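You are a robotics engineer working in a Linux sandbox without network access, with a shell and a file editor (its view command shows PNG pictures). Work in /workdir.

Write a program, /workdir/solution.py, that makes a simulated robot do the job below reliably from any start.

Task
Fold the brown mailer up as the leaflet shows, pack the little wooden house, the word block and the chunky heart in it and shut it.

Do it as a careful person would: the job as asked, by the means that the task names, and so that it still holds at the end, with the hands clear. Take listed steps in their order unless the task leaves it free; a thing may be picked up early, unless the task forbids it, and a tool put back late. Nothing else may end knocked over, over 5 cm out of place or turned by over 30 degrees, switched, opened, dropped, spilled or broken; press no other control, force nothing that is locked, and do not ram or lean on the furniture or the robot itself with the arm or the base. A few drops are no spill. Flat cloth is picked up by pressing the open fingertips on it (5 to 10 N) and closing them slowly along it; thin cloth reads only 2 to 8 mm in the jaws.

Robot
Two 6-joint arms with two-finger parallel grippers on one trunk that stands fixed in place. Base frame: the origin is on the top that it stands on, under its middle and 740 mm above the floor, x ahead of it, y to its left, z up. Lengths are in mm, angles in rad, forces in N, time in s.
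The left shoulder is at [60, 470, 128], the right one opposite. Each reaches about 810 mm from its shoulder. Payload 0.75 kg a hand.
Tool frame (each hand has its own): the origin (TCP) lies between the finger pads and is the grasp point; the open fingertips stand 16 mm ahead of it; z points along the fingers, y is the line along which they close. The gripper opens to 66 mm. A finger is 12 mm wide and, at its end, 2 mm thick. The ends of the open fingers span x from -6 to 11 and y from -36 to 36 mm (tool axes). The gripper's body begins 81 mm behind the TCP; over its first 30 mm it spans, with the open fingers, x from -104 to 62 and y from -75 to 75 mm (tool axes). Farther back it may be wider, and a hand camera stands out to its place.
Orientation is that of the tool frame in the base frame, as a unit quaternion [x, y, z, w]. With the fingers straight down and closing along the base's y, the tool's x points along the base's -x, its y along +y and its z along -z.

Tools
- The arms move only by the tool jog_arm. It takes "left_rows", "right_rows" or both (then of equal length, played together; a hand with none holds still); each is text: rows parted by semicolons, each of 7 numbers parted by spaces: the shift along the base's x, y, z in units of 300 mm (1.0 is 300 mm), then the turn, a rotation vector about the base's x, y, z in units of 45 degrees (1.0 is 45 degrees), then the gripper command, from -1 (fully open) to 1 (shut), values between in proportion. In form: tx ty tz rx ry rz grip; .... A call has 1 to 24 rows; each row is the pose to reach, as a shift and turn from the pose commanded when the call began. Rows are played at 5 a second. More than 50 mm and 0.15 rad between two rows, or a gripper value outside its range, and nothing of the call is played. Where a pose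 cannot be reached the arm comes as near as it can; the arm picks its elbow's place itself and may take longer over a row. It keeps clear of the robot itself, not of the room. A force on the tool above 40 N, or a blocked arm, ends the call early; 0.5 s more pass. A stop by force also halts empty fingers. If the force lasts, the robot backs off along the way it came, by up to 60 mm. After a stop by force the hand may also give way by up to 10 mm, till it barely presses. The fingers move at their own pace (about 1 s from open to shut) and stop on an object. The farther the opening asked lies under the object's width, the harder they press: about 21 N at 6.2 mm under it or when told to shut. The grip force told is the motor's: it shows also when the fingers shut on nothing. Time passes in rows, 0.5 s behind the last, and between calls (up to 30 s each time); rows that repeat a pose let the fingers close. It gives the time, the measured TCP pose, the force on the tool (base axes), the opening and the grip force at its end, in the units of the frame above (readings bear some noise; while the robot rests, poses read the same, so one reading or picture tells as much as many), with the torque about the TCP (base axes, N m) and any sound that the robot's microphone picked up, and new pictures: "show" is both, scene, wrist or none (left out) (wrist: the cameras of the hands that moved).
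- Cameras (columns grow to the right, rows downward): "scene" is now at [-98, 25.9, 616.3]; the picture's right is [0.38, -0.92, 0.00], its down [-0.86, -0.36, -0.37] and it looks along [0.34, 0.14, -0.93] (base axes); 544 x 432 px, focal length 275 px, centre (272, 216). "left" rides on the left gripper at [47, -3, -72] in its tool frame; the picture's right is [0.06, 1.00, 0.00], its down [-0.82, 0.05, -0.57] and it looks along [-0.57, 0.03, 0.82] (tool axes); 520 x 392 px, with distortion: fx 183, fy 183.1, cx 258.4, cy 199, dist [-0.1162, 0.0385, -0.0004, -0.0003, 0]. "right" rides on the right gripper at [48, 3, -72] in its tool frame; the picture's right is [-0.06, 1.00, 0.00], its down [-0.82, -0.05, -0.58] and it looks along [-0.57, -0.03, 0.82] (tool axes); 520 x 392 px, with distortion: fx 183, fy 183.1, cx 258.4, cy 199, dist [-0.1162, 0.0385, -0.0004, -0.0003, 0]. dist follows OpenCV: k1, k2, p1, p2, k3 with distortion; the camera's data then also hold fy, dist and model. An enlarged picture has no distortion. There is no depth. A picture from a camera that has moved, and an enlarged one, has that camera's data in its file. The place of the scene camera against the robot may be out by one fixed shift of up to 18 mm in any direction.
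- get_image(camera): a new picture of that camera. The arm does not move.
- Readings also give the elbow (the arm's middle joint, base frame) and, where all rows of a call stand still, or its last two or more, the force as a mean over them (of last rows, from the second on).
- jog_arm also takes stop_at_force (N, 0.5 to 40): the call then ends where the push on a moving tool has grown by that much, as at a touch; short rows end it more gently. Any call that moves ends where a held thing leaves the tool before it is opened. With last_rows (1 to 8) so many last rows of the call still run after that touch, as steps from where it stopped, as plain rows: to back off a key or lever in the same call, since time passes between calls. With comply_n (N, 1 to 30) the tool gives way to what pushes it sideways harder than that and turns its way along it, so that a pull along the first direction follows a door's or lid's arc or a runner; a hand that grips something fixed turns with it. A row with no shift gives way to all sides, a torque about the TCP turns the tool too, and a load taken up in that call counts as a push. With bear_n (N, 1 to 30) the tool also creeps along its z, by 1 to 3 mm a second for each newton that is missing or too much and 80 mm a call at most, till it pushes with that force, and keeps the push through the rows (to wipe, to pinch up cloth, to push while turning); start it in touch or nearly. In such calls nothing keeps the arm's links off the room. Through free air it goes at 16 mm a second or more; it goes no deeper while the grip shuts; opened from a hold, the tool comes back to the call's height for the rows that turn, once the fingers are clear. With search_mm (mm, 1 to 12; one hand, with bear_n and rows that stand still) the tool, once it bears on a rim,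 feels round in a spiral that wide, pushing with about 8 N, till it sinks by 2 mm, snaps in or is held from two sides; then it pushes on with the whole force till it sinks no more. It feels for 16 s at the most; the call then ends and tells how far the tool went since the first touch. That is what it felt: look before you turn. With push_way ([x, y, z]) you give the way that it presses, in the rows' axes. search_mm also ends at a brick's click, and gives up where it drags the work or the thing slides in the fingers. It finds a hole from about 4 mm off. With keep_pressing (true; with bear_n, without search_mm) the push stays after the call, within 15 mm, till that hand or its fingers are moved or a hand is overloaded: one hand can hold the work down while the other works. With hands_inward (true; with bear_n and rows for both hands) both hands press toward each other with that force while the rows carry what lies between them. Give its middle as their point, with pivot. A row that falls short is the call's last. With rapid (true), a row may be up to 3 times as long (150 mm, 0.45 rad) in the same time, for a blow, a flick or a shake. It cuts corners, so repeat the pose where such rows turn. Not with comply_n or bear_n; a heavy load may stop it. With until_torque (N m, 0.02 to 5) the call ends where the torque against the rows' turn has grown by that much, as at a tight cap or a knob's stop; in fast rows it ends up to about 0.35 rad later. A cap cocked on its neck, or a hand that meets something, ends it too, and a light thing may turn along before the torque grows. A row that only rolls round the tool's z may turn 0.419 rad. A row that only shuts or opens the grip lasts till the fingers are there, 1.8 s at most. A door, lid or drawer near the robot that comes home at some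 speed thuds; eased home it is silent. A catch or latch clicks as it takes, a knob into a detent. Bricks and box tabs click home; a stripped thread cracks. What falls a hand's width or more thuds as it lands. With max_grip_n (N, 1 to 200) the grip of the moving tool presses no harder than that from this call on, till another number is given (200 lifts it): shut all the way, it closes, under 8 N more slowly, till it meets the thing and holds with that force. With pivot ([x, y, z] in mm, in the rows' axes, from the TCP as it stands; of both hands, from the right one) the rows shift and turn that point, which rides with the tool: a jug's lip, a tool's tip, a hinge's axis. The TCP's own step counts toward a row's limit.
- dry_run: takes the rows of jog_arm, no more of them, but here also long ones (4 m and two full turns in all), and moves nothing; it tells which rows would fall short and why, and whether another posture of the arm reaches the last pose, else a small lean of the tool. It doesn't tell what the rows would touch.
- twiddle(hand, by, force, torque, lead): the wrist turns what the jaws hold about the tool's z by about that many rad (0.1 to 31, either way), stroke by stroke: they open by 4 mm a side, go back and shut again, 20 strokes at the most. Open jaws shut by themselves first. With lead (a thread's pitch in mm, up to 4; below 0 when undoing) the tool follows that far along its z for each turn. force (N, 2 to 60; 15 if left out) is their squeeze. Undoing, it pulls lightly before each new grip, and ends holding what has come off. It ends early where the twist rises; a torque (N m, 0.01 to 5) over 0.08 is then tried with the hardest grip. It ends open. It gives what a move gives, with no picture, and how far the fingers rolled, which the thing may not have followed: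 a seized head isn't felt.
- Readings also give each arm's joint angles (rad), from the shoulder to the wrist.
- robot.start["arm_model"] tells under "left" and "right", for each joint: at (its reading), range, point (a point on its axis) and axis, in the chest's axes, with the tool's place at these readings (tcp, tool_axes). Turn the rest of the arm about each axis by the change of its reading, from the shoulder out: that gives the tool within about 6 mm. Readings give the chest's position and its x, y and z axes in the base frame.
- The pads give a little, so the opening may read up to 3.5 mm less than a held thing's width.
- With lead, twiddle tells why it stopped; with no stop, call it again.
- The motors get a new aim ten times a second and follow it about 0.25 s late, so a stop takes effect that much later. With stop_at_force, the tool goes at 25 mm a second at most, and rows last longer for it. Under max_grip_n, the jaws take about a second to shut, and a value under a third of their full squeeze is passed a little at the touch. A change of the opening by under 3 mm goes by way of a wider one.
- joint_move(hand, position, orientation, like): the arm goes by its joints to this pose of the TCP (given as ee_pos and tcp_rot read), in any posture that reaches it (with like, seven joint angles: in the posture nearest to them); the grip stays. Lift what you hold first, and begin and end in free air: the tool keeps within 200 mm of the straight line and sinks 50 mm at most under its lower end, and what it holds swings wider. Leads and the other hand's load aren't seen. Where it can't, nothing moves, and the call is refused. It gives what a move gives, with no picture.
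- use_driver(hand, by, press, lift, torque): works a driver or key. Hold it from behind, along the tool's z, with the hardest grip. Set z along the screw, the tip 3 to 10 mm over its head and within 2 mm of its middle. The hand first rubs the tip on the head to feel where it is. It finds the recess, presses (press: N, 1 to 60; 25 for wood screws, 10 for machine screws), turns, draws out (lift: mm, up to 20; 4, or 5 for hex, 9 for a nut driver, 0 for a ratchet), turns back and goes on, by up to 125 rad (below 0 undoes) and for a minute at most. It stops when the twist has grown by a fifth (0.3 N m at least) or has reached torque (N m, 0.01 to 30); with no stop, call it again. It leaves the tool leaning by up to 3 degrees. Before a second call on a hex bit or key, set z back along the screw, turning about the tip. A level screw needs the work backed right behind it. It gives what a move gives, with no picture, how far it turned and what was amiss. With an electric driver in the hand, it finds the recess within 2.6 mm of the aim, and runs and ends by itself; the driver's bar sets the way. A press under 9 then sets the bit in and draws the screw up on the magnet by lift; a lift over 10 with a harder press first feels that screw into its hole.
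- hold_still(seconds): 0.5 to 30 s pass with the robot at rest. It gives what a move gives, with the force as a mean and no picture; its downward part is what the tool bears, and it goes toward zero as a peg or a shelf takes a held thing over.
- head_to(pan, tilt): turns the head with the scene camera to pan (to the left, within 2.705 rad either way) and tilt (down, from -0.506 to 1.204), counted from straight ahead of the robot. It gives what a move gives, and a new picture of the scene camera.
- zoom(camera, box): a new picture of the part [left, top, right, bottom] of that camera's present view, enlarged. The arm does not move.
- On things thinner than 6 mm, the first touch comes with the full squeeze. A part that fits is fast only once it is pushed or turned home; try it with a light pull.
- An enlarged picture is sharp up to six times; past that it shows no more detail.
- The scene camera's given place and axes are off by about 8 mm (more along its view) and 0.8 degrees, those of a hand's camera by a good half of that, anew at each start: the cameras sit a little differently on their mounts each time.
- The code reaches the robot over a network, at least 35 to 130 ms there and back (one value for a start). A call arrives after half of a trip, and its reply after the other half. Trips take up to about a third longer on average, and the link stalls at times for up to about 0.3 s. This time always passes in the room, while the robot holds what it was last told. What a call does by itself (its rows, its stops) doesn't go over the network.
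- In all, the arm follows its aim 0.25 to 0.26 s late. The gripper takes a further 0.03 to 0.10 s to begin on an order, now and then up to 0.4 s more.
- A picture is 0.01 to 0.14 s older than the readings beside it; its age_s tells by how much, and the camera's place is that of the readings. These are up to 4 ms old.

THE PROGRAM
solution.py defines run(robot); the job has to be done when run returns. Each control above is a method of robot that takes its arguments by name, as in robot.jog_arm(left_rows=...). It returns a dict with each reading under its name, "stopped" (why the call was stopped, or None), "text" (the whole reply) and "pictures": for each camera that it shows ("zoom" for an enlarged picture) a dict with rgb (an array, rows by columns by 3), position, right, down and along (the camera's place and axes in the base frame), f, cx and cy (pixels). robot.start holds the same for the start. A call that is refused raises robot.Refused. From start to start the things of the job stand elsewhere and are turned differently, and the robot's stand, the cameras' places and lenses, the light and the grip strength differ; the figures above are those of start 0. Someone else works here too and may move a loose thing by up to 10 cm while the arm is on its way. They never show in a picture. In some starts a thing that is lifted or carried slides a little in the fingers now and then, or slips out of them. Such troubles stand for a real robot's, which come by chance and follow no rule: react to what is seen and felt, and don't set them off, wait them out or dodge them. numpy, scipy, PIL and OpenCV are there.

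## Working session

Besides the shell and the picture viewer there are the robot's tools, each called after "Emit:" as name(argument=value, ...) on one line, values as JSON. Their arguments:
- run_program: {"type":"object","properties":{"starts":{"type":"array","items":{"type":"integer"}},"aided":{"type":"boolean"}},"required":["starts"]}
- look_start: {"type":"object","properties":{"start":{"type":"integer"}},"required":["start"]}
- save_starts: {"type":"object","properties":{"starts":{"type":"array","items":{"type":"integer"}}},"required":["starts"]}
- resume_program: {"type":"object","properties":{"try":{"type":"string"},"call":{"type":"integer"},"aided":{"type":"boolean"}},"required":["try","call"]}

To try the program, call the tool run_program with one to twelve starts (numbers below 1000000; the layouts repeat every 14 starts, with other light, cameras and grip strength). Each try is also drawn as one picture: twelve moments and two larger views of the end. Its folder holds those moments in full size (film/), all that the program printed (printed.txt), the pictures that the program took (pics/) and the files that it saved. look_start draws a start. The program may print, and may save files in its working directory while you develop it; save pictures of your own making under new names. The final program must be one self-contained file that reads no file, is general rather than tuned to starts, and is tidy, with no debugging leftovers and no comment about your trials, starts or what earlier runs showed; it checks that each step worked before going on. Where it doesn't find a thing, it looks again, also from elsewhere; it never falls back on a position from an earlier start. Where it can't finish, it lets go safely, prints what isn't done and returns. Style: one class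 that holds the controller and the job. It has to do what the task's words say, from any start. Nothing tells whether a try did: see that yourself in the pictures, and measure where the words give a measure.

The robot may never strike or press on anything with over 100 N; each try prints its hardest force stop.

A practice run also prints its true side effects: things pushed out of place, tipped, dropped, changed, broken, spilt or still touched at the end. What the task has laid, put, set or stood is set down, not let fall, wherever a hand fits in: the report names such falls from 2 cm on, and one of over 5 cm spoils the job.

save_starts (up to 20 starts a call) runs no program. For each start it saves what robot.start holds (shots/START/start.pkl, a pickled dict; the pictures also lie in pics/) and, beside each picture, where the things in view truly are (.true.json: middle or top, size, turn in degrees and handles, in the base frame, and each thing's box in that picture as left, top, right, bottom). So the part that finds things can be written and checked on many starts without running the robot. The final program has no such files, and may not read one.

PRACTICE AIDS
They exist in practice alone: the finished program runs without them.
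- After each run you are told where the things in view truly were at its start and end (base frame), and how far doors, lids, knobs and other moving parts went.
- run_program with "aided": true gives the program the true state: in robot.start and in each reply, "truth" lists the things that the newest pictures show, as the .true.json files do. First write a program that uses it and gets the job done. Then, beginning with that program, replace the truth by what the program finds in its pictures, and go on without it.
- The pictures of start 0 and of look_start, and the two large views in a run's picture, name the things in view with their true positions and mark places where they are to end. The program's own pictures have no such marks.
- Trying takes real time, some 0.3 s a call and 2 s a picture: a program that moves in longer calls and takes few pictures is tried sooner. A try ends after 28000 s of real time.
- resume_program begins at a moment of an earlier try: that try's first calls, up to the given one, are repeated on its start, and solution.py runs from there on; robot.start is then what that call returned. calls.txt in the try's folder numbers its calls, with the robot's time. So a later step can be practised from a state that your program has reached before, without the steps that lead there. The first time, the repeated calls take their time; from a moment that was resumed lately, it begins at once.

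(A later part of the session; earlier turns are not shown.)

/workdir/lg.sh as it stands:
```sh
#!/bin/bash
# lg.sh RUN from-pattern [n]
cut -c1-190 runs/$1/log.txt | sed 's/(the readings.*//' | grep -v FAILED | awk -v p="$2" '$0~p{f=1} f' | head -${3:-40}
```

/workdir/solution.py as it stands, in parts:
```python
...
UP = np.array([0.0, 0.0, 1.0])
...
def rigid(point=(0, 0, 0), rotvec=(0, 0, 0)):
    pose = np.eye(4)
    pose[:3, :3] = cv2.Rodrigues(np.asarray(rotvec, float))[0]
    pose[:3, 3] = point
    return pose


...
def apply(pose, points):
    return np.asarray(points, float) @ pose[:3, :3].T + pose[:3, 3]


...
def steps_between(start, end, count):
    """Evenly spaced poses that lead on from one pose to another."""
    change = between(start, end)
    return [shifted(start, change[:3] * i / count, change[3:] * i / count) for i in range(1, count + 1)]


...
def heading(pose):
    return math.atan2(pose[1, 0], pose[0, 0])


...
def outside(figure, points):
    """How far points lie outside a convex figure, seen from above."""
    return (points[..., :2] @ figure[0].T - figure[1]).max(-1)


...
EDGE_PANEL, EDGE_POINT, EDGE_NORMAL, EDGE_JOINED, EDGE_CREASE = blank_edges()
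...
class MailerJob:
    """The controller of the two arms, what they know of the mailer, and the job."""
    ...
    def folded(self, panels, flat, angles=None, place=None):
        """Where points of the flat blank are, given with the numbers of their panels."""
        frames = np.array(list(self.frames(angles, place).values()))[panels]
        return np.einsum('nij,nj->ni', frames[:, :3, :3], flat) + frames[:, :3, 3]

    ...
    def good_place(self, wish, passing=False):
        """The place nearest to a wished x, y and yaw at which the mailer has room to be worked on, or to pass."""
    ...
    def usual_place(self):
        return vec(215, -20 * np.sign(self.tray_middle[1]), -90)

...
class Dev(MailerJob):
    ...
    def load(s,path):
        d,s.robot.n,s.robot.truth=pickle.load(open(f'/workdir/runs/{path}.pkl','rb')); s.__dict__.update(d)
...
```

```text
truly, parts that move: brown mailer right lid wing turns from 90 (shut) to 0 (open) degrees: 0 at the start, 0 to 151.4 on the way, 88.9 at the end; brown mailer right back ear turns from 90 (shut) to 0 (open) degrees: 0 at the start, -56.2 to 140.7 on the way, 89.5 at the end; brown mailer lid turns from 90 (shut) to 0 (open) degrees: -0 at the start, -7.3 to 91.3 on the way, 91.2 at the end; brown mailer tuck flap turns from 90 (shut) to 0 (open) degrees: -0 at the start, -0 to 117.5 on the way, 88.3 at the end; brown mailer back wall turns from 90 (shut) to 0 (open) degrees: -0 at the start, -0 to 155.6 on the way, 91.3 at the end; brown mailer right outer wall turns from 90 (shut) to 0 (open) degrees: -0 at the start, -0 to 90.5 on the way, 89.5 at the end; brown mailer right wall top turns from 90 (shut) to 0 (open) degrees: 0 at the start, 0 to 99 on the way, 94 at the end; brown mailer right inner wall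 turns from 90 (shut) to 0 (open) degrees: 0 at the start, 0 to 108.8 on the way, 85.3 at the end
bend_back broke off: stopped in row 9 (left hand): the force on the tool passed its limit at 48 N (the readings are from after the stop); the commanded pose is now the measured one
The mailer is folded, packed and shut.

start 55: the program ran to its end; ended at 1376 s after 680 calls; force stops 0; side effects: none; picture: runs/069_start55/film.png
truly, at the start (base frame, mm): brown mailer middle [145.0, -62.0, 2.0], turned 108.0 degrees; little wooden house middle [99.0, 255.0, 13.0], turned 143.0 degrees; brown mailer inside top [141.0, -63.0, 3.0], turned 108.0 degrees; word block middle [30.0, 297.0, 13.0], turned 54.0 degrees; chunky heart middle [168.0, 213.0, 13.0], turned 67.0 degrees; brown mailer left inner wall middle [202.0, -235.0, 2.0], turned to 0.0 degrees (shut 90.0, open 0.0); order tray middle [99.0, 255.0, 8.0], turned 59.0 degrees; brown mailer left wall top middle [193.0, -205.0, 2.0], turned to 0.0 degrees (shut 90.0, open 0.0); brown mailer left front ear middle [255.0, -141.0, 2.0], turned to -0.0 degrees (shut 90.0, open 0.0); brown mailer left outer wall middle [183.0, -175.0, 2.0], turned to -0.0 degrees (shut 90.0, open 0.0)
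truly, at the end (base frame, mm): brown mailer middle [204.0, -13.0, 2.0], turned -94.0 degrees; little wooden house middle [219.0, 39.0, 11.0], turned 84.0 degrees; brown mailer inside top [208.0, -13.0, 3.0], turned -94.0 degrees; word block middle [214.0, -66.0, 11.0], turned -1.0 degrees; chunky heart middle [202.0, -14.0, 11.0], turned -4.0 degrees; order tray middle [99.0, 256.0, 8.0], turned 59.0 degrees; brown mailer right wall top middle [198.0, -101.0, 59.0], turned to 87.2 degrees (shut 90.0, open 0.0); brown mailer right back ear middle [227.0, -102.0, 28.0], turned to 89.5 degrees (shut 90.0, open 0.0); brown mailer right outer wall middle [198.0, -104.0, 30.0], turned to 89.5 degrees (shut 90.0, open 0.0); brown mailer right inner wall middle [198.0, -97.0, 31.0], turned to 92.0 degrees (shut 90.0, open 0.0); brown mailer right lid wing middle [200.0, -91.0, 36.0], turned to 94.8 degrees (shut 90.0, open 0.0); brown mailer left wall top middle [210.0, 74.0, 58.0], turned to 94.8 degrees (shut 90.0, open 0.0); brown mailer left outer wall middle [210.0, 78.0, 30.0], turned to 89.5 degrees (shut 90.0, open 0.0); brown mailer left inner wall middle [209.0, 71.0, 30.0], turned to 84.5 degrees (shut 90.0, open 0.0); brown mailer left lid wing middle [210.0, 66.0, 36.0], turned to 91.0 degrees (shut 90.0, open 0.0); brown mailer lid middle [204.0, -13.0, 56.0], turned to 91.2 degrees (shut 90.0, open 0.0)
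truly, parts that move: brown mailer left inner wall turns from 90 (shut) to 0 (open) degrees: 0 at the start, 0 to 108.2 on the way, 84.5 at the end; brown mailer left wall top turns from 90 (shut) to 0 (open) degrees: 0 at the start, 0 to 98.9 on the way, 94.8 at the end; brown mailer left front ear turns from 90 (shut) to 0 (open) degrees: -0 at the start, -18.2 to 145.2 on the way, 89.4 at the end; brown mailer left outer wall turns from 90 (shut) to 0 (open) degrees: -0 at the start, -1.7 to 90.5 on the way, 89.5 at the end; brown mailer left back ear turns from 90 (shut) to 0 (open) degrees: 0 at the start, -26.2 to 139.6 on the way, 89.5 at the end; brown mailer left lid wing turns from 90 (shut) to 0 (open) degrees: 0 at the start, 0 to 154.6 on the way, 91 at the end; brown mailer front wall turns from 90 (shut) to 0 (open) degrees: 0 at the start, 0 to 142.8 on the way, 89 at the end; brown mailer back wall turns from 90 (shut) to 0 (open) degrees: -0 at the start, -0.6 to 147.3 on the way, 91.3 at the end
The mailer is folded, packed and shut.

start 69: the program ran to its end; ended at 1616 s after 774 calls; force stops 1, the hardest at 49 N; side effects: none; picture: runs/069_start69/film.png
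truly, at the start (base frame, mm): brown mailer middle [145.0, -62.0, 2.0], turned 108.0 degrees; little wooden house middle [99.0, 255.0, 13.0], turned 143.0 degrees; brown mailer inside top [141.0, -63.0, 3.0], turned 108.0 degrees; word block middle [30.0, 297.0, 13.0], turned 54.0 degrees; chunky heart middle [168.0, 213.0, 13.0], turned 67.0 degrees; brown mailer left inner wall middle [202.0, -235.0, 2.0], turned to 0.0 degrees (shut 90.0, open 0.0); order tray middle [99.0, 255.0, 8.0], turned 59.0 degrees; brown mailer left wall top middle [193.0, -205.0, 2.0], turned to 0.0 degrees (shut 90.0, open 0.0); brown mailer left front ear middle [255.0, -141.0, 2.0], turned to -0.0 degrees (shut 90.0, open 0.0); brown mailer left outer wall middle [183.0, -175.0, 2.0], turned to -0.0 degrees (shut 90.0, open 0.0)
truly, at the end (base frame, mm): brown mailer middle [210.0, -9.0, 2.0], turned -93.0 degrees; little wooden house middle [222.0, 41.0, 11.0], turned 87.0 degrees; brown mailer inside top [214.0, -9.0, 3.0], turned -93.0 degrees; word block middle [220.0, -64.0, 11.0], turned 0.0 degrees; chunky heart middle [207.0, -12.0, 11.0], turned -4.0 degrees; order tray middle [97.0, 256.0, 8.0], turned 58.0 degrees; brown mailer right wall top middle [205.0, -96.0, 59.0], turned to 87.0 degrees (shut 90.0, open 0.0); brown mailer right back ear middle [234.0, -98.0, 28.0], turned to 89.5 degrees (shut 90.0, open 0.0); brown mailer right outer wall middle [205.0, -100.0, 30.0], turned to 89.5 degrees (shut 90.0, open 0.0); brown mailer left wall top middle [215.0, 79.0, 58.0], turned to 94.8 degrees (shut 90.0, open 0.0); brown mailer right inner wall middle [205.0, -93.0, 31.0], turned to 92.3 degrees (shut 90.0, open 0.0); brown mailer right lid wing middle [206.0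, -86.0, 36.0], turned to 95.1 degrees (shut 90.0, open 0.0); brown mailer left outer wall middle [215.0, 82.0, 30.0], turned to 89.5 degrees (shut 90.0, open 0.0); brown mailer left inner wall middle [214.0, 75.0, 30.0], turned to 84.4 degrees (shut 90.0, open 0.0); brown mailer left lid wing middle [215.0, 70.0, 36.0], turned to 90.9 degrees (shut 90.0, open 0.0); brown mailer lid middle [210.0, -9.0, 56.0], turned to 91.2 degrees (shut 90.0, open 0.0)
truly, parts that move: brown mailer left inner wall turns from 90 (shut) to 0 (open) degrees: 0 at the start, 0 to 100.3 on the way, 84.4 at the end; brown mailer left wall top turns from 90 (shut) to 0 (open) degrees: 0 at the start, 0 to 98.9 on the way, 94.8 at the end; brown mailer left front ear turns from 90 (shut) to 0 (open) degrees: -0 at the start, -70.6 to 145 on the way, 89.4 at the end; brown mailer left outer wall turns from 90 (shut) to 0 (open) degrees: -0 at the start, -1.5 to 90.5 on the way, 89.5 at the end; brown mailer right front ear turns from 90 (shut) to 0 (open) degrees: -0 at the start, -70.6 to 144.2 on the way, 89.4 at the end; brown mailer right inner wall turns from 90 (shut) to 0 (open) degrees: 0 at the start, 0 to 109.6 on the way, 92.3 at the end; brown mailer right wall top turns from 90 (shut) to 0 (open) degrees: 0 at the start, 0 to 99.5 on the way, 87 at the end; brown mailer right outer wall turns from 90 (shut) to 0 (open) degrees: 0 at the start, 0 to 90.5 on the way, 89.5 at the end
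pack broke off: stopped in row 4 (left hand): the force on the tool passed its limit at 49 N (the readings are from after the stop); the commanded pose is now the measured one
The mailer is folded, packed and shut.

start 56: the program ran to its end; ended at 1331 s after 667 calls; force stops 0; side effects: none; picture: runs/069_start56/film.png
truly, at the start (base frame, mm): brown mailer middle [147.0, -43.0, 2.0], turned 81.0 degrees; little wooden house middle [105.0, 301.0, 13.0], turned 0.0 degrees; brown mailer inside top [143.0, -43.0, 3.0], turned 81.0 degrees; word block middle [185.0, 310.0, 13.0], turned -89.0 degrees; chunky heart middle [25.0, 293.0, 13.0], turned -76.0 degrees; order tray middle [105.0, 301.0, 8.0], turned -84.0 degrees; brown mailer left front ear middle [208.0, -165.0, 2.0], turned to -0.0 degrees (shut 90.0, open 0.0); brown mailer left inner wall middle [118.0, -224.0, 2.0], turned to 0.0 degrees (shut 90.0, open 0.0); brown mailer right inner wall middle [176.0, 137.0, 2.0], turned to 0.0 degrees (shut 90.0, open 0.0); brown mailer left wall top middle [123.0, -193.0, 2.0], turned to 0.0 degrees (shut 90.0, open 0.0)
truly, at the end (base frame, mm): brown mailer middle [207.0, -6.0, 2.0], turned -92.0 degrees; little wooden house middle [221.0, 44.0, 11.0], turned -91.0 degrees; brown mailer inside top [211.0, -6.0, 3.0], turned -92.0 degrees; word block middle [218.0, -58.0, 11.0], turned -180.0 degrees; chunky heart middle [206.0, -8.0, 11.0], turned -179.0 degrees; order tray middle [105.0, 301.0, 8.0], turned -84.0 degrees; brown mailer right wall top middle [204.0, -94.0, 59.0], turned to 90.5 degrees (shut 90.0, open 0.0); brown mailer right back ear middle [233.0, -94.0, 28.0], turned to 89.5 degrees (shut 90.0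, open 0.0); brown mailer right outer wall middle [204.0, -97.0, 30.0], turned to 89.5 degrees (shut 90.0, open 0.0); brown mailer left wall top middle [210.0, 82.0, 58.0], turned to 94.8 degrees (shut 90.0, open 0.0); brown mailer right inner wall middle [204.0, -90.0, 31.0], turned to 88.8 degrees (shut 90.0, open 0.0); brown mailer right lid wing middle [205.0, -84.0, 36.0], turned to 92.7 degrees (shut 90.0, open 0.0); brown mailer left outer wall middle [210.0, 85.0, 30.0], turned to 89.5 degrees (shut 90.0, open 0.0); brown mailer left back ear middle [239.0, 81.0, 28.0], turned to 89.5 degrees (shut 90.0, open 0.0); brown mailer left inner wall middle [209.0, 78.0, 30.0], turned to 84.4 degrees (shut 90.0, open 0.0); brown mailer left lid wing middle [210.0, 74.0, 36.0], turned to 88.9 degrees (shut 90.0, open 0.0)
truly, parts that move: brown mailer left front ear turns from 90 (shut) to 0 (open) degrees: -0 at the start, -22.3 to 144.4 on the way, 89.4 at the end; brown mailer left inner wall turns from 90 (shut) to 0 (open) degrees: 0 at the start, 0 to 108.8 on the way, 84.4 at the end; brown mailer right inner wall turns from 90 (shut) to 0 (open) degrees: 0 at the start, 0 to 107.1 on the way, 88.8 at the end; brown mailer left wall top turns from 90 (shut) to 0 (open) degrees: 0 at the start, 0 to 99.3 on the way, 94.8 at the end; brown mailer right wall top turns from 90 (shut) to 0 (open) degrees: 0 at the start, -0.1 to 98.9 on the way, 90.5 at the end; brown mailer right outer wall turns from 90 (shut) to 0 (open) degrees: -0 at the start, -0 to 90.5 on the way, 89.5 at the end; brown mailer right front ear turns from 90 (shut) to 0 (open) degrees: -0 at the start, -22.3 to 147.2 on the way, 89.4 at the end; brown mailer right back ear turns from 90 (shut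) to 0 (open) degrees: 0 at the start, -40.8 to 150.4 on the way, 89.5 at the end
The mailer is folded, packed and shut.

start 59: the program ran to its end; ended at 1354 s after 653 calls; force stops 0; side effects: none; picture: runs/069_start59/film.png
truly, at the start (base frame, mm): brown mailer middle [168.0, -125.0, 2.0], turned 101.0 degrees; little wooden house middle [112.0, 300.0, 13.0], turned 159.0 degrees; brown mailer inside top [164.0, -125.0, 3.0], turned 101.0 degrees; word block middle [35.0, 320.0, 13.0], turned 70.0 degrees; chunky heart middle [190.0, 280.0, 13.0], turned 83.0 degrees; brown mailer left inner wall middle [202.0, -304.0, 2.0], turned to 0.0 degrees (shut 90.0, open 0.0); brown mailer left wall top middle [196.0, -273.0, 2.0], turned to 0.0 degrees (shut 90.0, open 0.0); brown mailer left front ear middle [266.0, -218.0, 2.0], turned to -0.0 degrees (shut 90.0, open 0.0); brown mailer left outer wall middle [190.0, -242.0, 2.0], turned to -0.0 degrees (shut 90.0, open 0.0); order tray middle [112.0, 300.0, 8.0], turned 75.0 degrees; brown mailer left back ear middle [110.0, -248.0, 2.0], turned to 0.0 degrees (shut 90.0, open 0.0); brown mailer front wall middle [247.0, -110.0, 2.0], turned to 0.0 degrees (shut 90.0, open 0.0)
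truly, at the end (base frame, mm): brown mailer middle [202.0, -13.0, 2.0], turned -93.0 degrees; little wooden house middle [215.0, 37.0, 11.0], turned 87.0 degrees; brown mailer inside top [206.0, -13.0, 3.0], turned -93.0 degrees; word block middle [210.0, -69.0, 11.0], turned -2.0 degrees; chunky heart middle [201.0, -15.0, 11.0], turned -3.0 degrees; order tray middle [112.0, 300.0, 8.0], turned 75.0 degrees; brown mailer right wall top middle [197.0, -101.0, 59.0], turned to 88.1 degrees (shut 90.0, open 0.0); brown mailer right back ear middle [226.0, -102.0, 28.0], turned to 89.5 degrees (shut 90.0, open 0.0); brown mailer right outer wall middle [197.0, -104.0, 30.0], turned to 89.5 degrees (shut 90.0, open 0.0); brown mailer right inner wall middle [198.0, -97.0, 31.0], turned to 91.2 degrees (shut 90.0, open 0.0); brown mailer right lid wing middle [199.0, -91.0, 36.0], turned to 93.9 degrees (shut 90.0, open 0.0); brown mailer left wall top middle [207.0, 74.0, 58.0], turned to 94.7 degrees (shut 90.0, open 0.0); brown mailer left outer wall middle [207.0, 78.0, 30.0], turned to 89.5 degrees (shut 90.0, open 0.0); brown mailer left inner wall middle [207.0, 71.0, 30.0], turned to 84.5 degrees (shut 90.0, open 0.0); brown mailer left lid wing middle [207.0, 66.0, 36.0], turned to 89.4 degrees (shut 90.0, open 0.0); brown mailer lid middle [202.0, -13.0, 56.0], turned to 91.2 degrees (shut 90.0, open 0.0)
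truly, parts that move: brown mailer left inner wall turns from 90 (shut) to 0 (open) degrees: 0 at the start, 0 to 108.7 on the way, 84.5 at the end; brown mailer left wall top turns from 90 (shut) to 0 (open) degrees: 0 at the start, 0 to 98.9 on the way, 94.7 at the end; brown mailer left front ear turns from 90 (shut) to 0 (open) degrees: -0 at the start, -20.3 to 143 on the way, 89.4 at the end; brown mailer left outer wall turns from 90 (shut) to 0 (open) degrees: -0 at the start, -0.2 to 90.5 on the way, 89.5 at the end; brown mailer left back ear turns from 90 (shut) to 0 (open) degrees: 0 at the start, -31.1 to 145 on the way, 89.5 at the end; brown mailer front wall turns from 90 (shut) to 0 (open) degrees: 0 at the start, 0 to 143.6 on the way, 89 at the end; brown mailer left lid wing turns from 90 (shut) to 0 (open) degrees: 0 at the start, 0 to 151.9 on the way, 89.4 at the end; brown mailer back wall turns from 90 (shut) to 0 (open) degrees: -0 at the start, -0.4 to 149.1 on the way, 91.3 at the end
The mailer is folded, packed and shut.

start 63: the program ran to its end; ended at 1512 s after 757 calls; force stops 0; side effects: none; picture: runs/069_start63/film.png
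truly, at the start (base frame, mm): brown mailer middle [132.0, -144.0, 2.0], turned 78.0 degrees; little wooden house middle [83.0, 265.0, 13.0], turned -164.0 degrees; brown mailer inside top [128.0, -143.0, 3.0], turned 78.0 degrees; word block middle [8.0, 236.0, 13.0], turned 107.0 degrees; chunky heart middle [158.0, 296.0, 13.0], turned 120.0 degrees; brown mailer left front ear middle [187.0, -268.0, 2.0], turned to -0.0 degrees (shut 90.0, open 0.0); brown mailer left inner wall middle [95.0, -322.0, 2.0], turned to 0.0 degrees (shut 90.0, open 0.0); brown mailer left wall top middle [101.0, -292.0, 2.0], turned to 0.0 degrees (shut 90.0, open 0.0); brown mailer left outer wall middle [108.0, -261.0, 2.0], turned to -0.0 degrees (shut 90.0, open 0.0); brown mailer front wall middle [211.0, -160.0, 2.0], turned to 0.0 degrees (shut 90.0, open 0.0); order tray middle [83.0, 265.0, 8.0], turned 112.0 degrees
truly, at the end (base frame, mm): brown mailer middle [204.0, -20.0, 2.0], turned -89.0 degrees; little wooden house middle [217.0, 36.0, 11.0], turned 91.0 degrees; brown mailer inside top [208.0, -19.0, 3.0], turned -89.0 degrees; word block middle [219.0, -70.0, 11.0], turned 0.0 degrees; chunky heart middle [205.0, -18.0, 11.0], turned 0.0 degrees; order tray middle [83.0, 266.0, 8.0], turned 112.0 degrees; brown mailer right wall top middle [206.0, -107.0, 58.0], turned to 94.0 degrees (shut 90.0, open 0.0); brown mailer right outer wall middle [206.0, -111.0, 30.0], turned to 89.5 degrees (shut 90.0, open 0.0); brown mailer right back ear middle [235.0, -106.0, 28.0], turned to 89.5 degrees (shut 90.0, open 0.0); brown mailer right inner wall middle [206.0, -103.0, 30.0], turned to 85.2 degrees (shut 90.0, open 0.0); brown mailer right lid wing middle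 [207.0, -98.0, 36.0], turned to 93.4 degrees (shut 90.0, open 0.0); brown mailer right front ear middle [176.0, -108.0, 29.0], turned to 89.4 degrees (shut 90.0, open 0.0); brown mailer left wall top middle [202.0, 68.0, 58.0], turned to 94.9 degrees (shut 90.0, open 0.0); brown mailer left back ear middle [231.0, 69.0, 28.0], turned to 89.5 degrees (shut 90.0, open 0.0); brown mailer left outer wall middle [202.0, 72.0, 30.0], turned to 89.5 degrees (shut 90.0, open 0.0); brown mailer left inner wall middle [202.0, 64.0, 30.0], turned to 84.4 degrees (shut 90.0, open 0.0)
truly, parts that move: brown mailer left front ear turns from 90 (shut) to 0 (open) degrees: -0 at the start, -45.4 to 141 on the way, 89.4 at the end; brown mailer left inner wall turns from 90 (shut) to 0 (open) degrees: 0 at the start, 0 to 101.5 on the way, 84.4 at the end; brown mailer left wall top turns from 90 (shut) to 0 (open) degrees: 0 at the start, 0 to 99.1 on the way, 94.9 at the end; brown mailer left outer wall turns from 90 (shut) to 0 (open) degrees: -0 at the start, -0.1 to 90.5 on the way, 89.5 at the end; brown mailer front wall turns from 90 (shut) to 0 (open) degrees: 0 at the start, 0 to 151.2 on the way, 89 at the end; brown mailer right inner wall turns from 90 (shut) to 0 (open) degrees: 0 at the start, 0 to 108.8 on the way, 85.2 at the end; brown mailer right wall top turns from 90 (shut) to 0 (open) degrees: 0 at the start, 0 to 98.6 on the way, 94 at the end; brown mailer left back ear turns from 90 (shut) to 0 (open) degrees: 0 at the start, -35.2 to 148.2 on the way, 89.5 at the end
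The mailer is folded, packed and shut.

start 64: the program ran to its end; ended at 1019 s after 477 calls; force stops 0; side effects: order tray was pushed out of place; picture: runs/069_start64/film.png
truly, at the start (base frame, mm): brown mailer middle [158.0, -74.0, 2.0], turned 67.0 degrees; little wooden house middle [119.0, 256.0, 13.0], turned 173.0 degrees; brown mailer inside top [154.0, -73.0, 3.0], turned 67.0 degrees; word block middle [39.0, 258.0, 13.0], turned 84.0 degrees; chunky heart middle [200.0, 254.0, 13.0], turned 97.0 degrees; order tray middle [119.0, 256.0, 8.0], turned 89.0 degrees; brown mailer right inner wall middle [228.0, 94.0, 2.0], turned to 0.0 degrees (shut 90.0, open 0.0); brown mailer left front ear middle [189.0, -207.0, 2.0], turned to -0.0 degrees (shut 90.0, open 0.0); brown mailer right wall top middle [216.0, 65.0, 2.0], turned to 0.0 degrees (shut 90.0, open 0.0); brown mailer left inner wall middle [88.0, -243.0, 2.0], turned to 0.0 degrees (shut 90.0, open 0.0); brown mailer right outer wall middle [204.0, 36.0, 2.0], turned to -0.0 degrees (shut 90.0, open 0.0); brown mailer left wall top middle [100.0, -214.0, 2.0], turned to 0.0 degrees (shut 90.0, open 0.0); brown mailer right back ear middle [127.0, 58.0, 2.0], turned to 0.0 degrees (shut 90.0, open 0.0); brown mailer front wall middle [233.0, -105.0, 2.0], turned to 0.0 degrees (shut 90.0, open 0.0); brown mailer left outer wall middle [112.0, -185.0, 2.0], turned to -0.0 degrees (shut 90.0, open 0.0)
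truly, at the end (base frame, mm): brown mailer middle [213.0, -23.0, 2.0], turned -93.0 degrees; little wooden house middle [3.0, 271.0, 13.0], turned 140.0 degrees; brown mailer inside top [217.0, -23.0, 3.0], turned -93.0 degrees; word block middle [-64.0, 311.0, 13.0], turned 55.0 degrees; chunky heart middle [71.0, 227.0, 13.0], turned 65.0 degrees; brown mailer right lid wing middle [267.0, -126.0, 110.0], turned to 0.4 degrees (shut 90.0, open 0.0); brown mailer right wall top middle [207.0, -110.0, 59.0], turned to 81.3 degrees (shut 90.0, open 0.0); brown mailer left lid wing middle [279.0, 74.0, 110.0], turned to 0.1 degrees (shut 90.0, open 0.0); brown mailer right back ear middle [239.0, -112.0, 30.0], turned to 89.4 degrees (shut 90.0, open 0.0); brown mailer right outer wall middle [207.0, -113.0, 30.0], turned to 89.5 degrees (shut 90.0, open 0.0); brown mailer right inner wall middle [208.0, -106.0, 32.0], turned to 97.9 degrees (shut 90.0, open 0.0); brown mailer right front ear middle [178.0, -108.0, 29.0], turned to 89.5 degrees (shut 90.0, open 0.0); brown mailer tuck flap middle [278.0, -26.0, 185.0], turned to -0.0 degrees (shut 90.0, open 0.0); brown mailer left wall top middle [218.0, 65.0, 59.0], turned to 81.0 degrees (shut 90.0, open 0.0); order tray middle [2.0, 271.0, 8.0], turned 56.0 degrees; brown mailer left outer wall middle [218.0, 68.0, 30.0], turned to 89.5 degrees (shut 90.0, open 0.0)
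truly, parts that move: brown mailer right inner wall turns from 90 (shut) to 0 (open) degrees: 0 at the start, 0 to 101.1 on the way, 97.9 at the end; brown mailer left front ear turns from 90 (shut) to 0 (open) degrees: -0 at the start, -23 to 142.3 on the way, 89.5 at the end; brown mailer right wall top turns from 90 (shut) to 0 (open) degrees: 0 at the start, 0 to 97.7 on the way, 81.3 at the end; brown mailer left inner wall turns from 90 (shut) to 0 (open) degrees: 0 at the start, 0 to 108.9 on the way, 98.2 at the end; brown mailer right outer wall turns from 90 (shut) to 0 (open) degrees: -0 at the start, -0 to 90.5 on the way, 89.5 at the end; brown mailer left wall top turns from 90 (shut) to 0 (open) degrees: 0 at the start, 0 to 97.2 on the way, 81 at the end; brown mailer right back ear turns from 90 (shut) to 0 (open) degrees: 0 at the start, -30 to 144.8 on the way, 89.4 at the end; brown mailer front wall turns from 90 (shut) to 0 (open) degrees: 0 at the start, 0 to 144.6 on the way, 89.9 at the end
pack broke off: the left hand cannot reach its work
pack broke off: the left hand cannot reach its work
pack broke off: the left hand cannot reach its work
pack broke off: the left hand cannot reach its work
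pack broke off: the left hand cannot reach its work
pack broke off: the left hand cannot reach its work
Stopped, as the little wooden house could not be packed. Not done: pack the things, shut the lid.

start 68: the program ran to its end; ended at 1353 s after 679 calls; force stops 0; side effects: none; picture: runs/069_start68/film.png
truly, at the start (base frame, mm): brown mailer middle [171.0, -74.0, 2.0], turned 107.0 degrees; little wooden house middle [74.0, 235.0, 13.0], turned -173.0 degrees; brown mailer inside top [167.0, -75.0, 3.0], turned 107.0 degrees; word block middle [-4.0, 217.0, 13.0], turned 98.0 degrees; chunky heart middle [153.0, 253.0, 13.0], turned 111.0 degrees; brown mailer front wall middle [248.0, -51.0, 2.0], turned to -0.0 degrees (shut 90.0, open 0.0); brown mailer right front ear middle [215.0, 55.0, 2.0], turned to -0.0 degrees (shut 90.0, open 0.0); brown mailer right outer wall middle [136.0, 40.0, 2.0], turned to -0.0 degrees (shut 90.0, open 0.0); brown mailer left front ear middle [279.0, -157.0, 2.0], turned to -0.0 degrees (shut 90.0, open 0.0); brown mailer right wall top middle [127.0, 71.0, 2.0], turned to 0.0 degrees (shut 90.0, open 0.0); brown mailer right inner wall middle [118.0, 101.0, 2.0], turned to 0.0 degrees (shut 90.0, open 0.0); brown mailer left outer wall middle [206.0, -189.0, 2.0], turned to -0.0 degrees (shut 90.0, open 0.0); brown mailer back wall middle [93.0, -98.0, 2.0], turned to -0.0 degrees (shut 90.0, open 0.0); brown mailer right back ear middle [63.0, 8.0, 2.0], turned to 0.0 degrees (shut 90.0, open 0.0); brown mailer left wall top middle [215.0, -219.0, 2.0], turned to 0.0 degrees (shut 90.0, open 0.0); brown mailer left inner wall middle [224.0, -249.0, 2.0], turned to 0.0 degrees (shut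 90.0, open 0.0)
truly, at the end (base frame, mm): brown mailer middle [196.0, -19.0, 2.0], turned -90.0 degrees; little wooden house middle [212.0, 31.0, 11.0], turned 90.0 degrees; brown mailer inside top [200.0, -19.0, 3.0], turned -90.0 degrees; word block middle [211.0, -71.0, 11.0], turned 2.0 degrees; chunky heart middle [195.0, -18.0, 11.0], turned 1.0 degrees; brown mailer right wall top middle [196.0, -107.0, 58.0], turned to 93.2 degrees (shut 90.0, open 0.0); order tray middle [74.0, 235.0, 8.0], turned 103.0 degrees; brown mailer right back ear middle [225.0, -107.0, 28.0], turned to 89.5 degrees (shut 90.0, open 0.0); brown mailer right outer wall middle [196.0, -110.0, 30.0], turned to 89.5 degrees (shut 90.0, open 0.0); brown mailer right inner wall middle [196.0, -103.0, 30.0], turned to 86.1 degrees (shut 90.0, open 0.0); brown mailer right lid wing middle [197.0, -97.0, 36.0], turned to 94.9 degrees (shut 90.0, open 0.0); brown mailer left wall top middle [195.0, 69.0, 58.0], turned to 94.9 degrees (shut 90.0, open 0.0); brown mailer left outer wall middle [195.0, 72.0, 30.0], turned to 89.5 degrees (shut 90.0, open 0.0); brown mailer left inner wall middle [195.0, 65.0, 30.0], turned to 84.3 degrees (shut 90.0, open 0.0); brown mailer left lid wing middle [196.0, 60.0, 36.0], turned to 91.8 degrees (shut 90.0, open 0.0); brown mailer lid middle [196.0, -19.0, 56.0], turned to 91.2 degrees (shut 90.0, open 0.0)
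truly, parts that move: brown mailer front wall turns from 90 (shut) to 0 (open) degrees: -0 at the start, -0 to 144.8 on the way, 89 at the end; brown mailer right front ear turns from 90 (shut) to 0 (open) degrees: -0 at the start, -23.8 to 142.8 on the way, 89.4 at the end; brown mailer right outer wall turns from 90 (shut) to 0 (open) degrees: -0 at the start, -0 to 90.5 on the way, 89.5 at the end; brown mailer left front ear turns from 90 (shut) to 0 (open) degrees: -0 at the start, -23.8 to 144 on the way, 89.4 at the end; brown mailer right wall top turns from 90 (shut) to 0 (open) degrees: 0 at the start, 0 to 99.4 on the way, 93.2 at the end; brown mailer right inner wall turns from 90 (shut) to 0 (open) degrees: 0 at the start, 0 to 100.1 on the way, 86.1 at the end; brown mailer left outer wall turns from 90 (shut) to 0 (open) degrees: -0 at the start, -0.1 to 90.5 on the way, 89.5 at the end; brown mailer back wall turns from 90 (shut) to 0 (open) degrees: -0 at the start, -0.5 to 149.5 on the way, 91.3 at the end
The mailer is folded, packed and shut.
```

```bash
cd /workdir; rm -rf src_bak_069; cp -r src src_bak_069; ./lg.sh 069_start64 "gauge" 70
```

```text
gauge [-0.4  1.2  0. ] -0.4
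   arranged bend_front: 4 rehearsals 0s drag_blank right (array([220., -74.]), 67)
drag_blank right #54 t=80 real=69
  #66 SEEN 0.98 3s [198. -72.] 66  | ERR [-0. -0.] -0 
   arranged bend_front: 4 rehearsals 5s drag_blank right (array([221., -72.]), 66)
drag_blank right #66 t=104 real=98
  #76 SEEN 0.97 2s [214. -72.] 66  | ERR [-0. -0.] -0 
bend_front right #76 t=125 real=115
   #91 dwell: moved [1.5 3.5] -0.6 FW=145 e+f=-23 e-f=-23
  #101 SEEN 0.95 6s [212. -68.] 65 FW=81 e+f=-9 e-f=-10 | ERR [ 0. -0.] -0 
   arranged bend_front: 88 rehearsals 86s move_mailer right (array([202., -61.]), -92)
move_mailer right #101 t=182 real=261
  #114 SEEN 0.81 7s [212. -22.] -178 FW=85 e-b=3 tuck=-1 w+=-2 | ERR [ 0. -1.] -0 
move_mailer right #114 t=237 real=303
  #127 SEEN 0.97 5s [201. -61.] -93 FW=85 e-b=-0 w+=1 w-=-0 | ERR [ 0. -0.] -0 
raise_back right #127 t=263 real=325
   #152 dwell: moved [-7.  -3.2] 0.5 BW=101 e+b=10
  #162 SEEN 0.89 10s [199. -52.] -93 BW=55 e+b=7 tuck=3 w-=3 | ERR [ 1. -0.] -0 
bend_back right #162 t=349 real=404
   #181 dwell: moved [-2.4 -2.5] -0.4 BW=149 e+b=-30 e-b=-30
  #192 SEEN 0.92 7s [197. -48.] -93 BW=88 e+b=-14 e-b=-13 | ERR [ 0. -1.] 0 
fold_back_ear left #192 t=421 real=475
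   #212 dwell: moved [ 0.1 -3.8] 0.9 BW=86 e-b=148
  #226 SEEN 0.94 5s [195. -48.] -93 e-b=88 | ERR [ 1. -1.] -1 
fold_back_ear right #226 t=504 real=557
   #243 dwell: moved [-4.4 -3.5] -0.8 BW=88 e+b=145 e-b=88
  #257 SEEN 0.94 5s [192. -43.] -94 e+b=86 | ERR [ 1. -0.] -1 
fold_front_ear left #257 t=586 real=631
   #269 dwell: moved [ 0.5 -0.3] 0.3 BW=87 e-b=88 e-f=142
  #279 SEEN 0.93 9s [191. -44.] -94 e-f=85 | ERR [ 0. -1.] -0 
fold_front_ear right #279 t=641 real=683
   #291 dwell: moved [-0.3 -0.2] 0.1 BW=86 e+f=141 e-b=88 e-f=84
  #301 SEEN 0.93 6s [191. -43.] -94 e+f=84 | ERR [ 0. -0.] -1 
raise_side left #301 t=694 real=737
   #316 dwell: moved [ 1.6 -0. ] 0.2 BW=85 FW=91 e-b=90 e-f=90 i-=9 o-=90 t-=70
   >> 321 right hand out of reach, approached as far as the arm can: row 1 (row 1: the arm can't take that pose from this posture; short by 0.0 mm and 0.052 rad
  #326 SEEN 0.91 4s [192. -45.] -94 i-=16 o-=52 t-=24 | ERR [ 1. -0.] 0 t-=-16 t-:40
move_mailer right #326 t=749 real=795
  #337 SEEN 0.91 4s [204. -22.] -91 FW=85 | ERR [ 1. -1.] -0 
lock_side left #337 t=771 real=820
   >> 356 stopped in row 3 (left hand): the held thing left the tool; the commanded pose is now the measured one
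   >> 358 stopped in row 3 (left hand): the held thing left the tool; the commanded pose is now the measured one
   >> 365 heard: click, click
  #375 SEEN 0.92 2s [205. -24.] -91 FW=89 e-f=90 i-=90 o-=90 t-=90 | ERR [ 1. -0.] -0  t-:80
raise_side right #375 t=859 real=929
   #393 dwell: moved [ 1.8 -0.2] 0.0 FW=90 e+b=90 e+f=90 e-f=90 i+=10 i-=99 o+=90 o-=90 t+=71
  #403 SEEN 0.91 2s [214. -26.] -93 e+f=87 i+=13 o+=51 t+=28 | ERR [ 1. -1.] -1  t+:40
lock_side right #403 t=916 real=996
   >> 420 stopped in row 3 (right hand): the held thing left the tool; the commanded pose is now the measured one
   >> 424 heard: click, click
  #436 SEEN 0.88 1s [214. -22.] -94 e+b=90 e+f=90 i+=90 o+=90 t+=90 | ERR [ 1. -0.] -0  t+:81
  #437 SEEN 0.89 1s [214. -22.] -94  | ERR [ 1. -0.] -0 
   locate block 450 0.8 [-58. 315.  16.] -36 err [ 3.  1. -5.] tilt0
pack little wooden house #441 t=996 real=1096
   unreachable left [(9, -55), (np.float64(3.6), -24), (9, -55), (np.float64(5.1), -24), (np.float64(1.6), -55), (np.float64(1.6), -25), (np.float64(0.5), -55), (np.float64(0.7), -25)]
   #442 failed: moved [-0.3 -1.1] 0.3 
  #443 SEEN 0.89 1s [214. -22.] -94  | ERR [ 1. -0.] -0 
   locate block 450 0.8 [-58. 315.  16.] -36 err [ 3.  1. -5.] tilt0
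pack little wooden house #447 t=996 real=1103
   unreachable left [(9, -55), (np.float64(3.6), -24), (9, -55), (np.float64(5.1), -24), (np.float64(1.6), -55), (np.float64(1.6), -25), (np.float64(0.5), -55), (np.float64(0.7), -25)]
   #448 failed: moved [-0.3 -1.1] 0.3 
  #449 SEEN 0.89 1s [214. -22.] -94  | ERR [ 1. -0.] -0 
   locate block 450 0.8 [-58. 315.  16.] -36 err [ 3.  1. -5.] tilt0
pack little wooden house #453 t=996 real=1112
   unreachable left [(9, -55), (np.float64(3.6), -24), (9, -55), (np.float64(5.1), -24), (np.float64(1.6), -55), (np.float64(1.6), -25), (np.float64(0.5), -55), (np.float64(0.7), -25)]
   #454 failed: moved [-0.3 -1.1] 0.3 
  #455 SEEN 0.89 1s [214. -22.] -94  | ERR [ 1. -0.] -0 
   locate block 450 0.81 [-58. 315.  16.] -36 err [ 3.  1. -5.] tilt0
pack little wooden house #459 t=996 real=1119
   unreachable left [(9, -55), (np.float64(3.6), -24), (9, -55), (np.float64(5.1), -24), (np.float64(1.6), -55), (np.float64(1.6), -25), (np.float64(0.5), -55), (np.float64(0.7), -25)]
```

View /workdir/runs/069_start64/film.png

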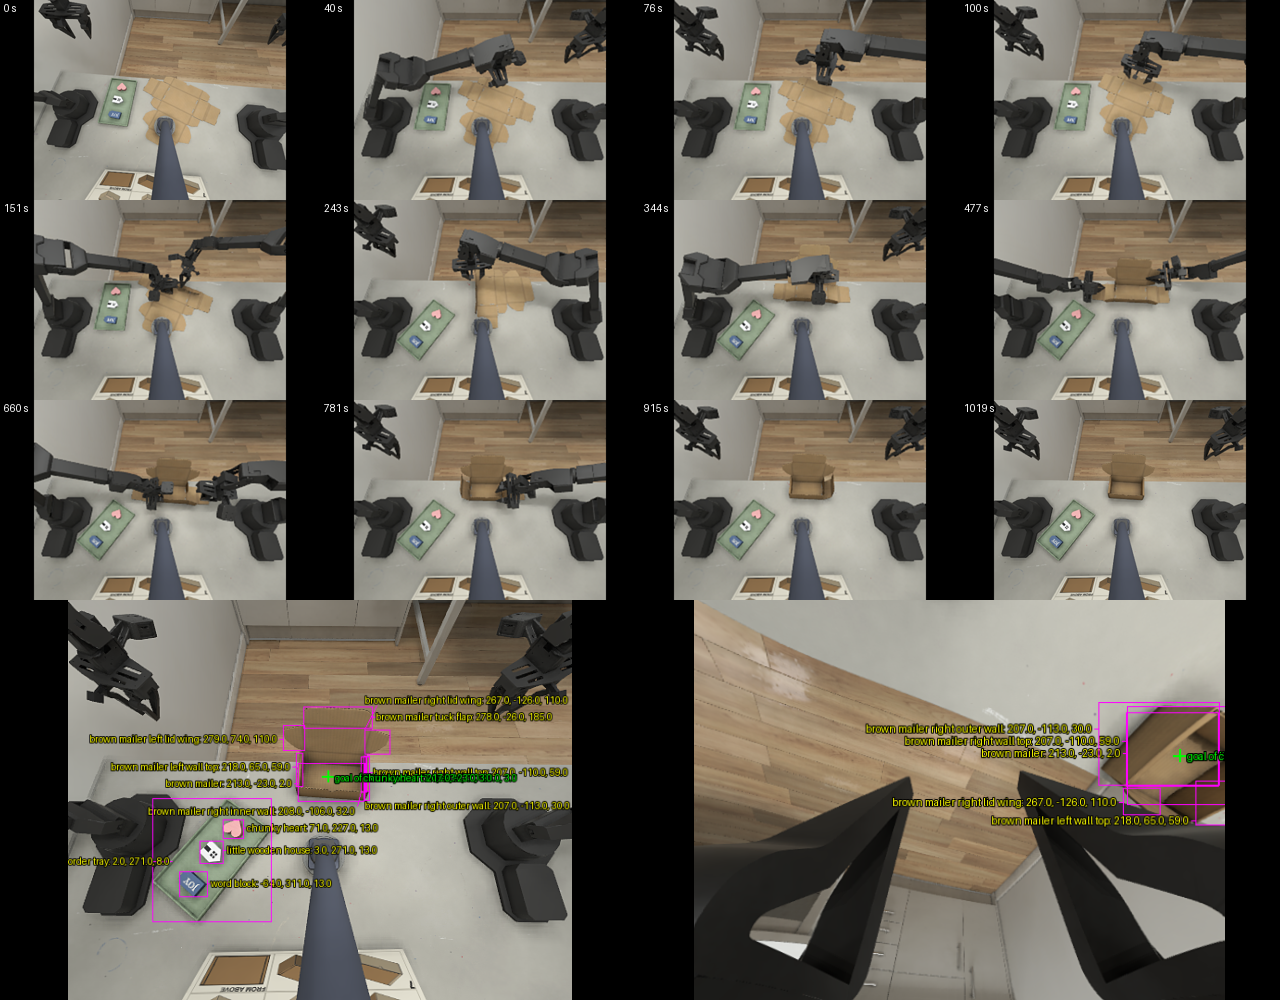

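```bash
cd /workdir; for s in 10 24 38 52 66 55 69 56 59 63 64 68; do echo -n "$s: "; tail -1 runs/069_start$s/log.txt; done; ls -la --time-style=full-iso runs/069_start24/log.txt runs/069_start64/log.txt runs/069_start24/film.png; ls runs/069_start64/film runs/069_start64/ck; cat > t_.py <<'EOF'
import pickle,numpy as np, solution as S
from solution import *
d,n,truth=pickle.load(open('runs/069_start64/ck/101.pkl','rb'))
j=MailerJob.__new__(MailerJob); j.__dict__.update(d); j.robot=None
print('tray mid',j.tray_middle,'normals',j.tray[0].round(2).tolist(),'off',j.tray[1]); print({k:v for k,v in truth['order tray'].items() if k in('centre','size','yaw')})
now=heading(j.place); place=rigid((202,-61,0),UP*np.radians(-92)); way=1
change = way * ((way * (heading(place) - now) + 1.2) % (2 * np.pi) - 1.2)
places = [j.good_place(np.r_[j.usual_place()[:2], math.degrees(now + change * t)], True) for t in np.arange(12) / 12]
rim=j.folded(EDGE_PANEL,EDGE_POINT,place=np.eye(4))
prev=j.place
for p in places:
    g=[outside(j.tray,apply(x,rim[rim[:,2]<30])).min() for x in steps_between(prev,p,6)]; prev=p
    print(p[:2,3].round(),round(np.degrees(heading(p))),np.round(g))
EOF
python3 t_.py
```

```text
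10: end #490 t=1021 real=1105
24: end #954 t=1934 real=1974
38: end #295 t=605 real=693
52: end #841 t=1800 real=1879
66: end #817 t=1759 real=1814
55: end #680 t=1376 real=1460
69: end #774 t=1616 real=1740
56: end #667 t=1331 real=1375
59: end #653 t=1354 real=1455
63: end #757 t=1512 real=1580
64: end #477 t=996 real=1140
68: end #679 t=1353 real=1413
-rw-r--r-- 1 agent agent 1186267 1970-01-01 00:00:00.000000000 +0000 runs/069_start24/film.png
-rw-r--r-- 1 agent agent   11032 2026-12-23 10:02:02.844308302 +0000 runs/069_start24/log.txt
-rw-r--r-- 1 agent agent    6039 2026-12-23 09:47:31.150883889 +0000 runs/069_start64/log.txt
runs/069_start64/ck:
101.pkl
114.pkl
127.pkl
162.pkl
192.pkl
226.pkl
257.pkl
279.pkl
301.pkl
326.pkl
337.pkl
375.pkl
403.pkl
436.pkl
437.pkl
443.pkl
449.pkl
455.pkl
461.pkl
467.pkl
473.pkl
66.pkl
76.pkl

runs/069_start64/film:
00_0s.png
01_40s.png
02_76s.png
03_100s.png
04_151s.png
05_243s.png
06_344s.png
07_477s.png
08_660s.png
09_781s.png
10_915s.png
11_1019s.png
tray mid [124.7 260.   21. ] normals [[-0.04, -1.0], [1.0, -0.04], [0.04, 1.0], [-1.0, 0.04]] off [-187.9  247.9  342.4   15.2]
{'centre': [119.0, 256.0, 8.0], 'size': [150.0, 260.0, 16.0], 'yaw': 89.0}
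[217. -15.] 65 [29. 20. 11.  5.  2.  1.]
[197. -49.] 82 [-7. -6. -1.  5. 11. 18.]
[199. -51.] 99 [19. 21. 20. 19. 18. 18.]
[215. -43.] 116 [17. 16. 15. 16. 17. 18.]
[215. -20.] 133 [17. 17. 17. 18. 19. 20.]
[215. -20.] 150 [26. 32. 39. 46. 53. 61.]
[215. -20.] 167 [ 69.  77.  86.  95. 104. 111.]
[215. -20.] -177 [117. 124. 130. 136. 130. 123.]
[215. -20.] -160 [117. 111. 105. 100.  95.  90.]
[215. -20.] -143 [85. 80. 76. 72. 67. 61.]
[215. -20.] -126 [56. 50. 45. 38. 32. 26.]
[206. -50.] -109 [21. 16.  9. 10. 14. 18.]
```

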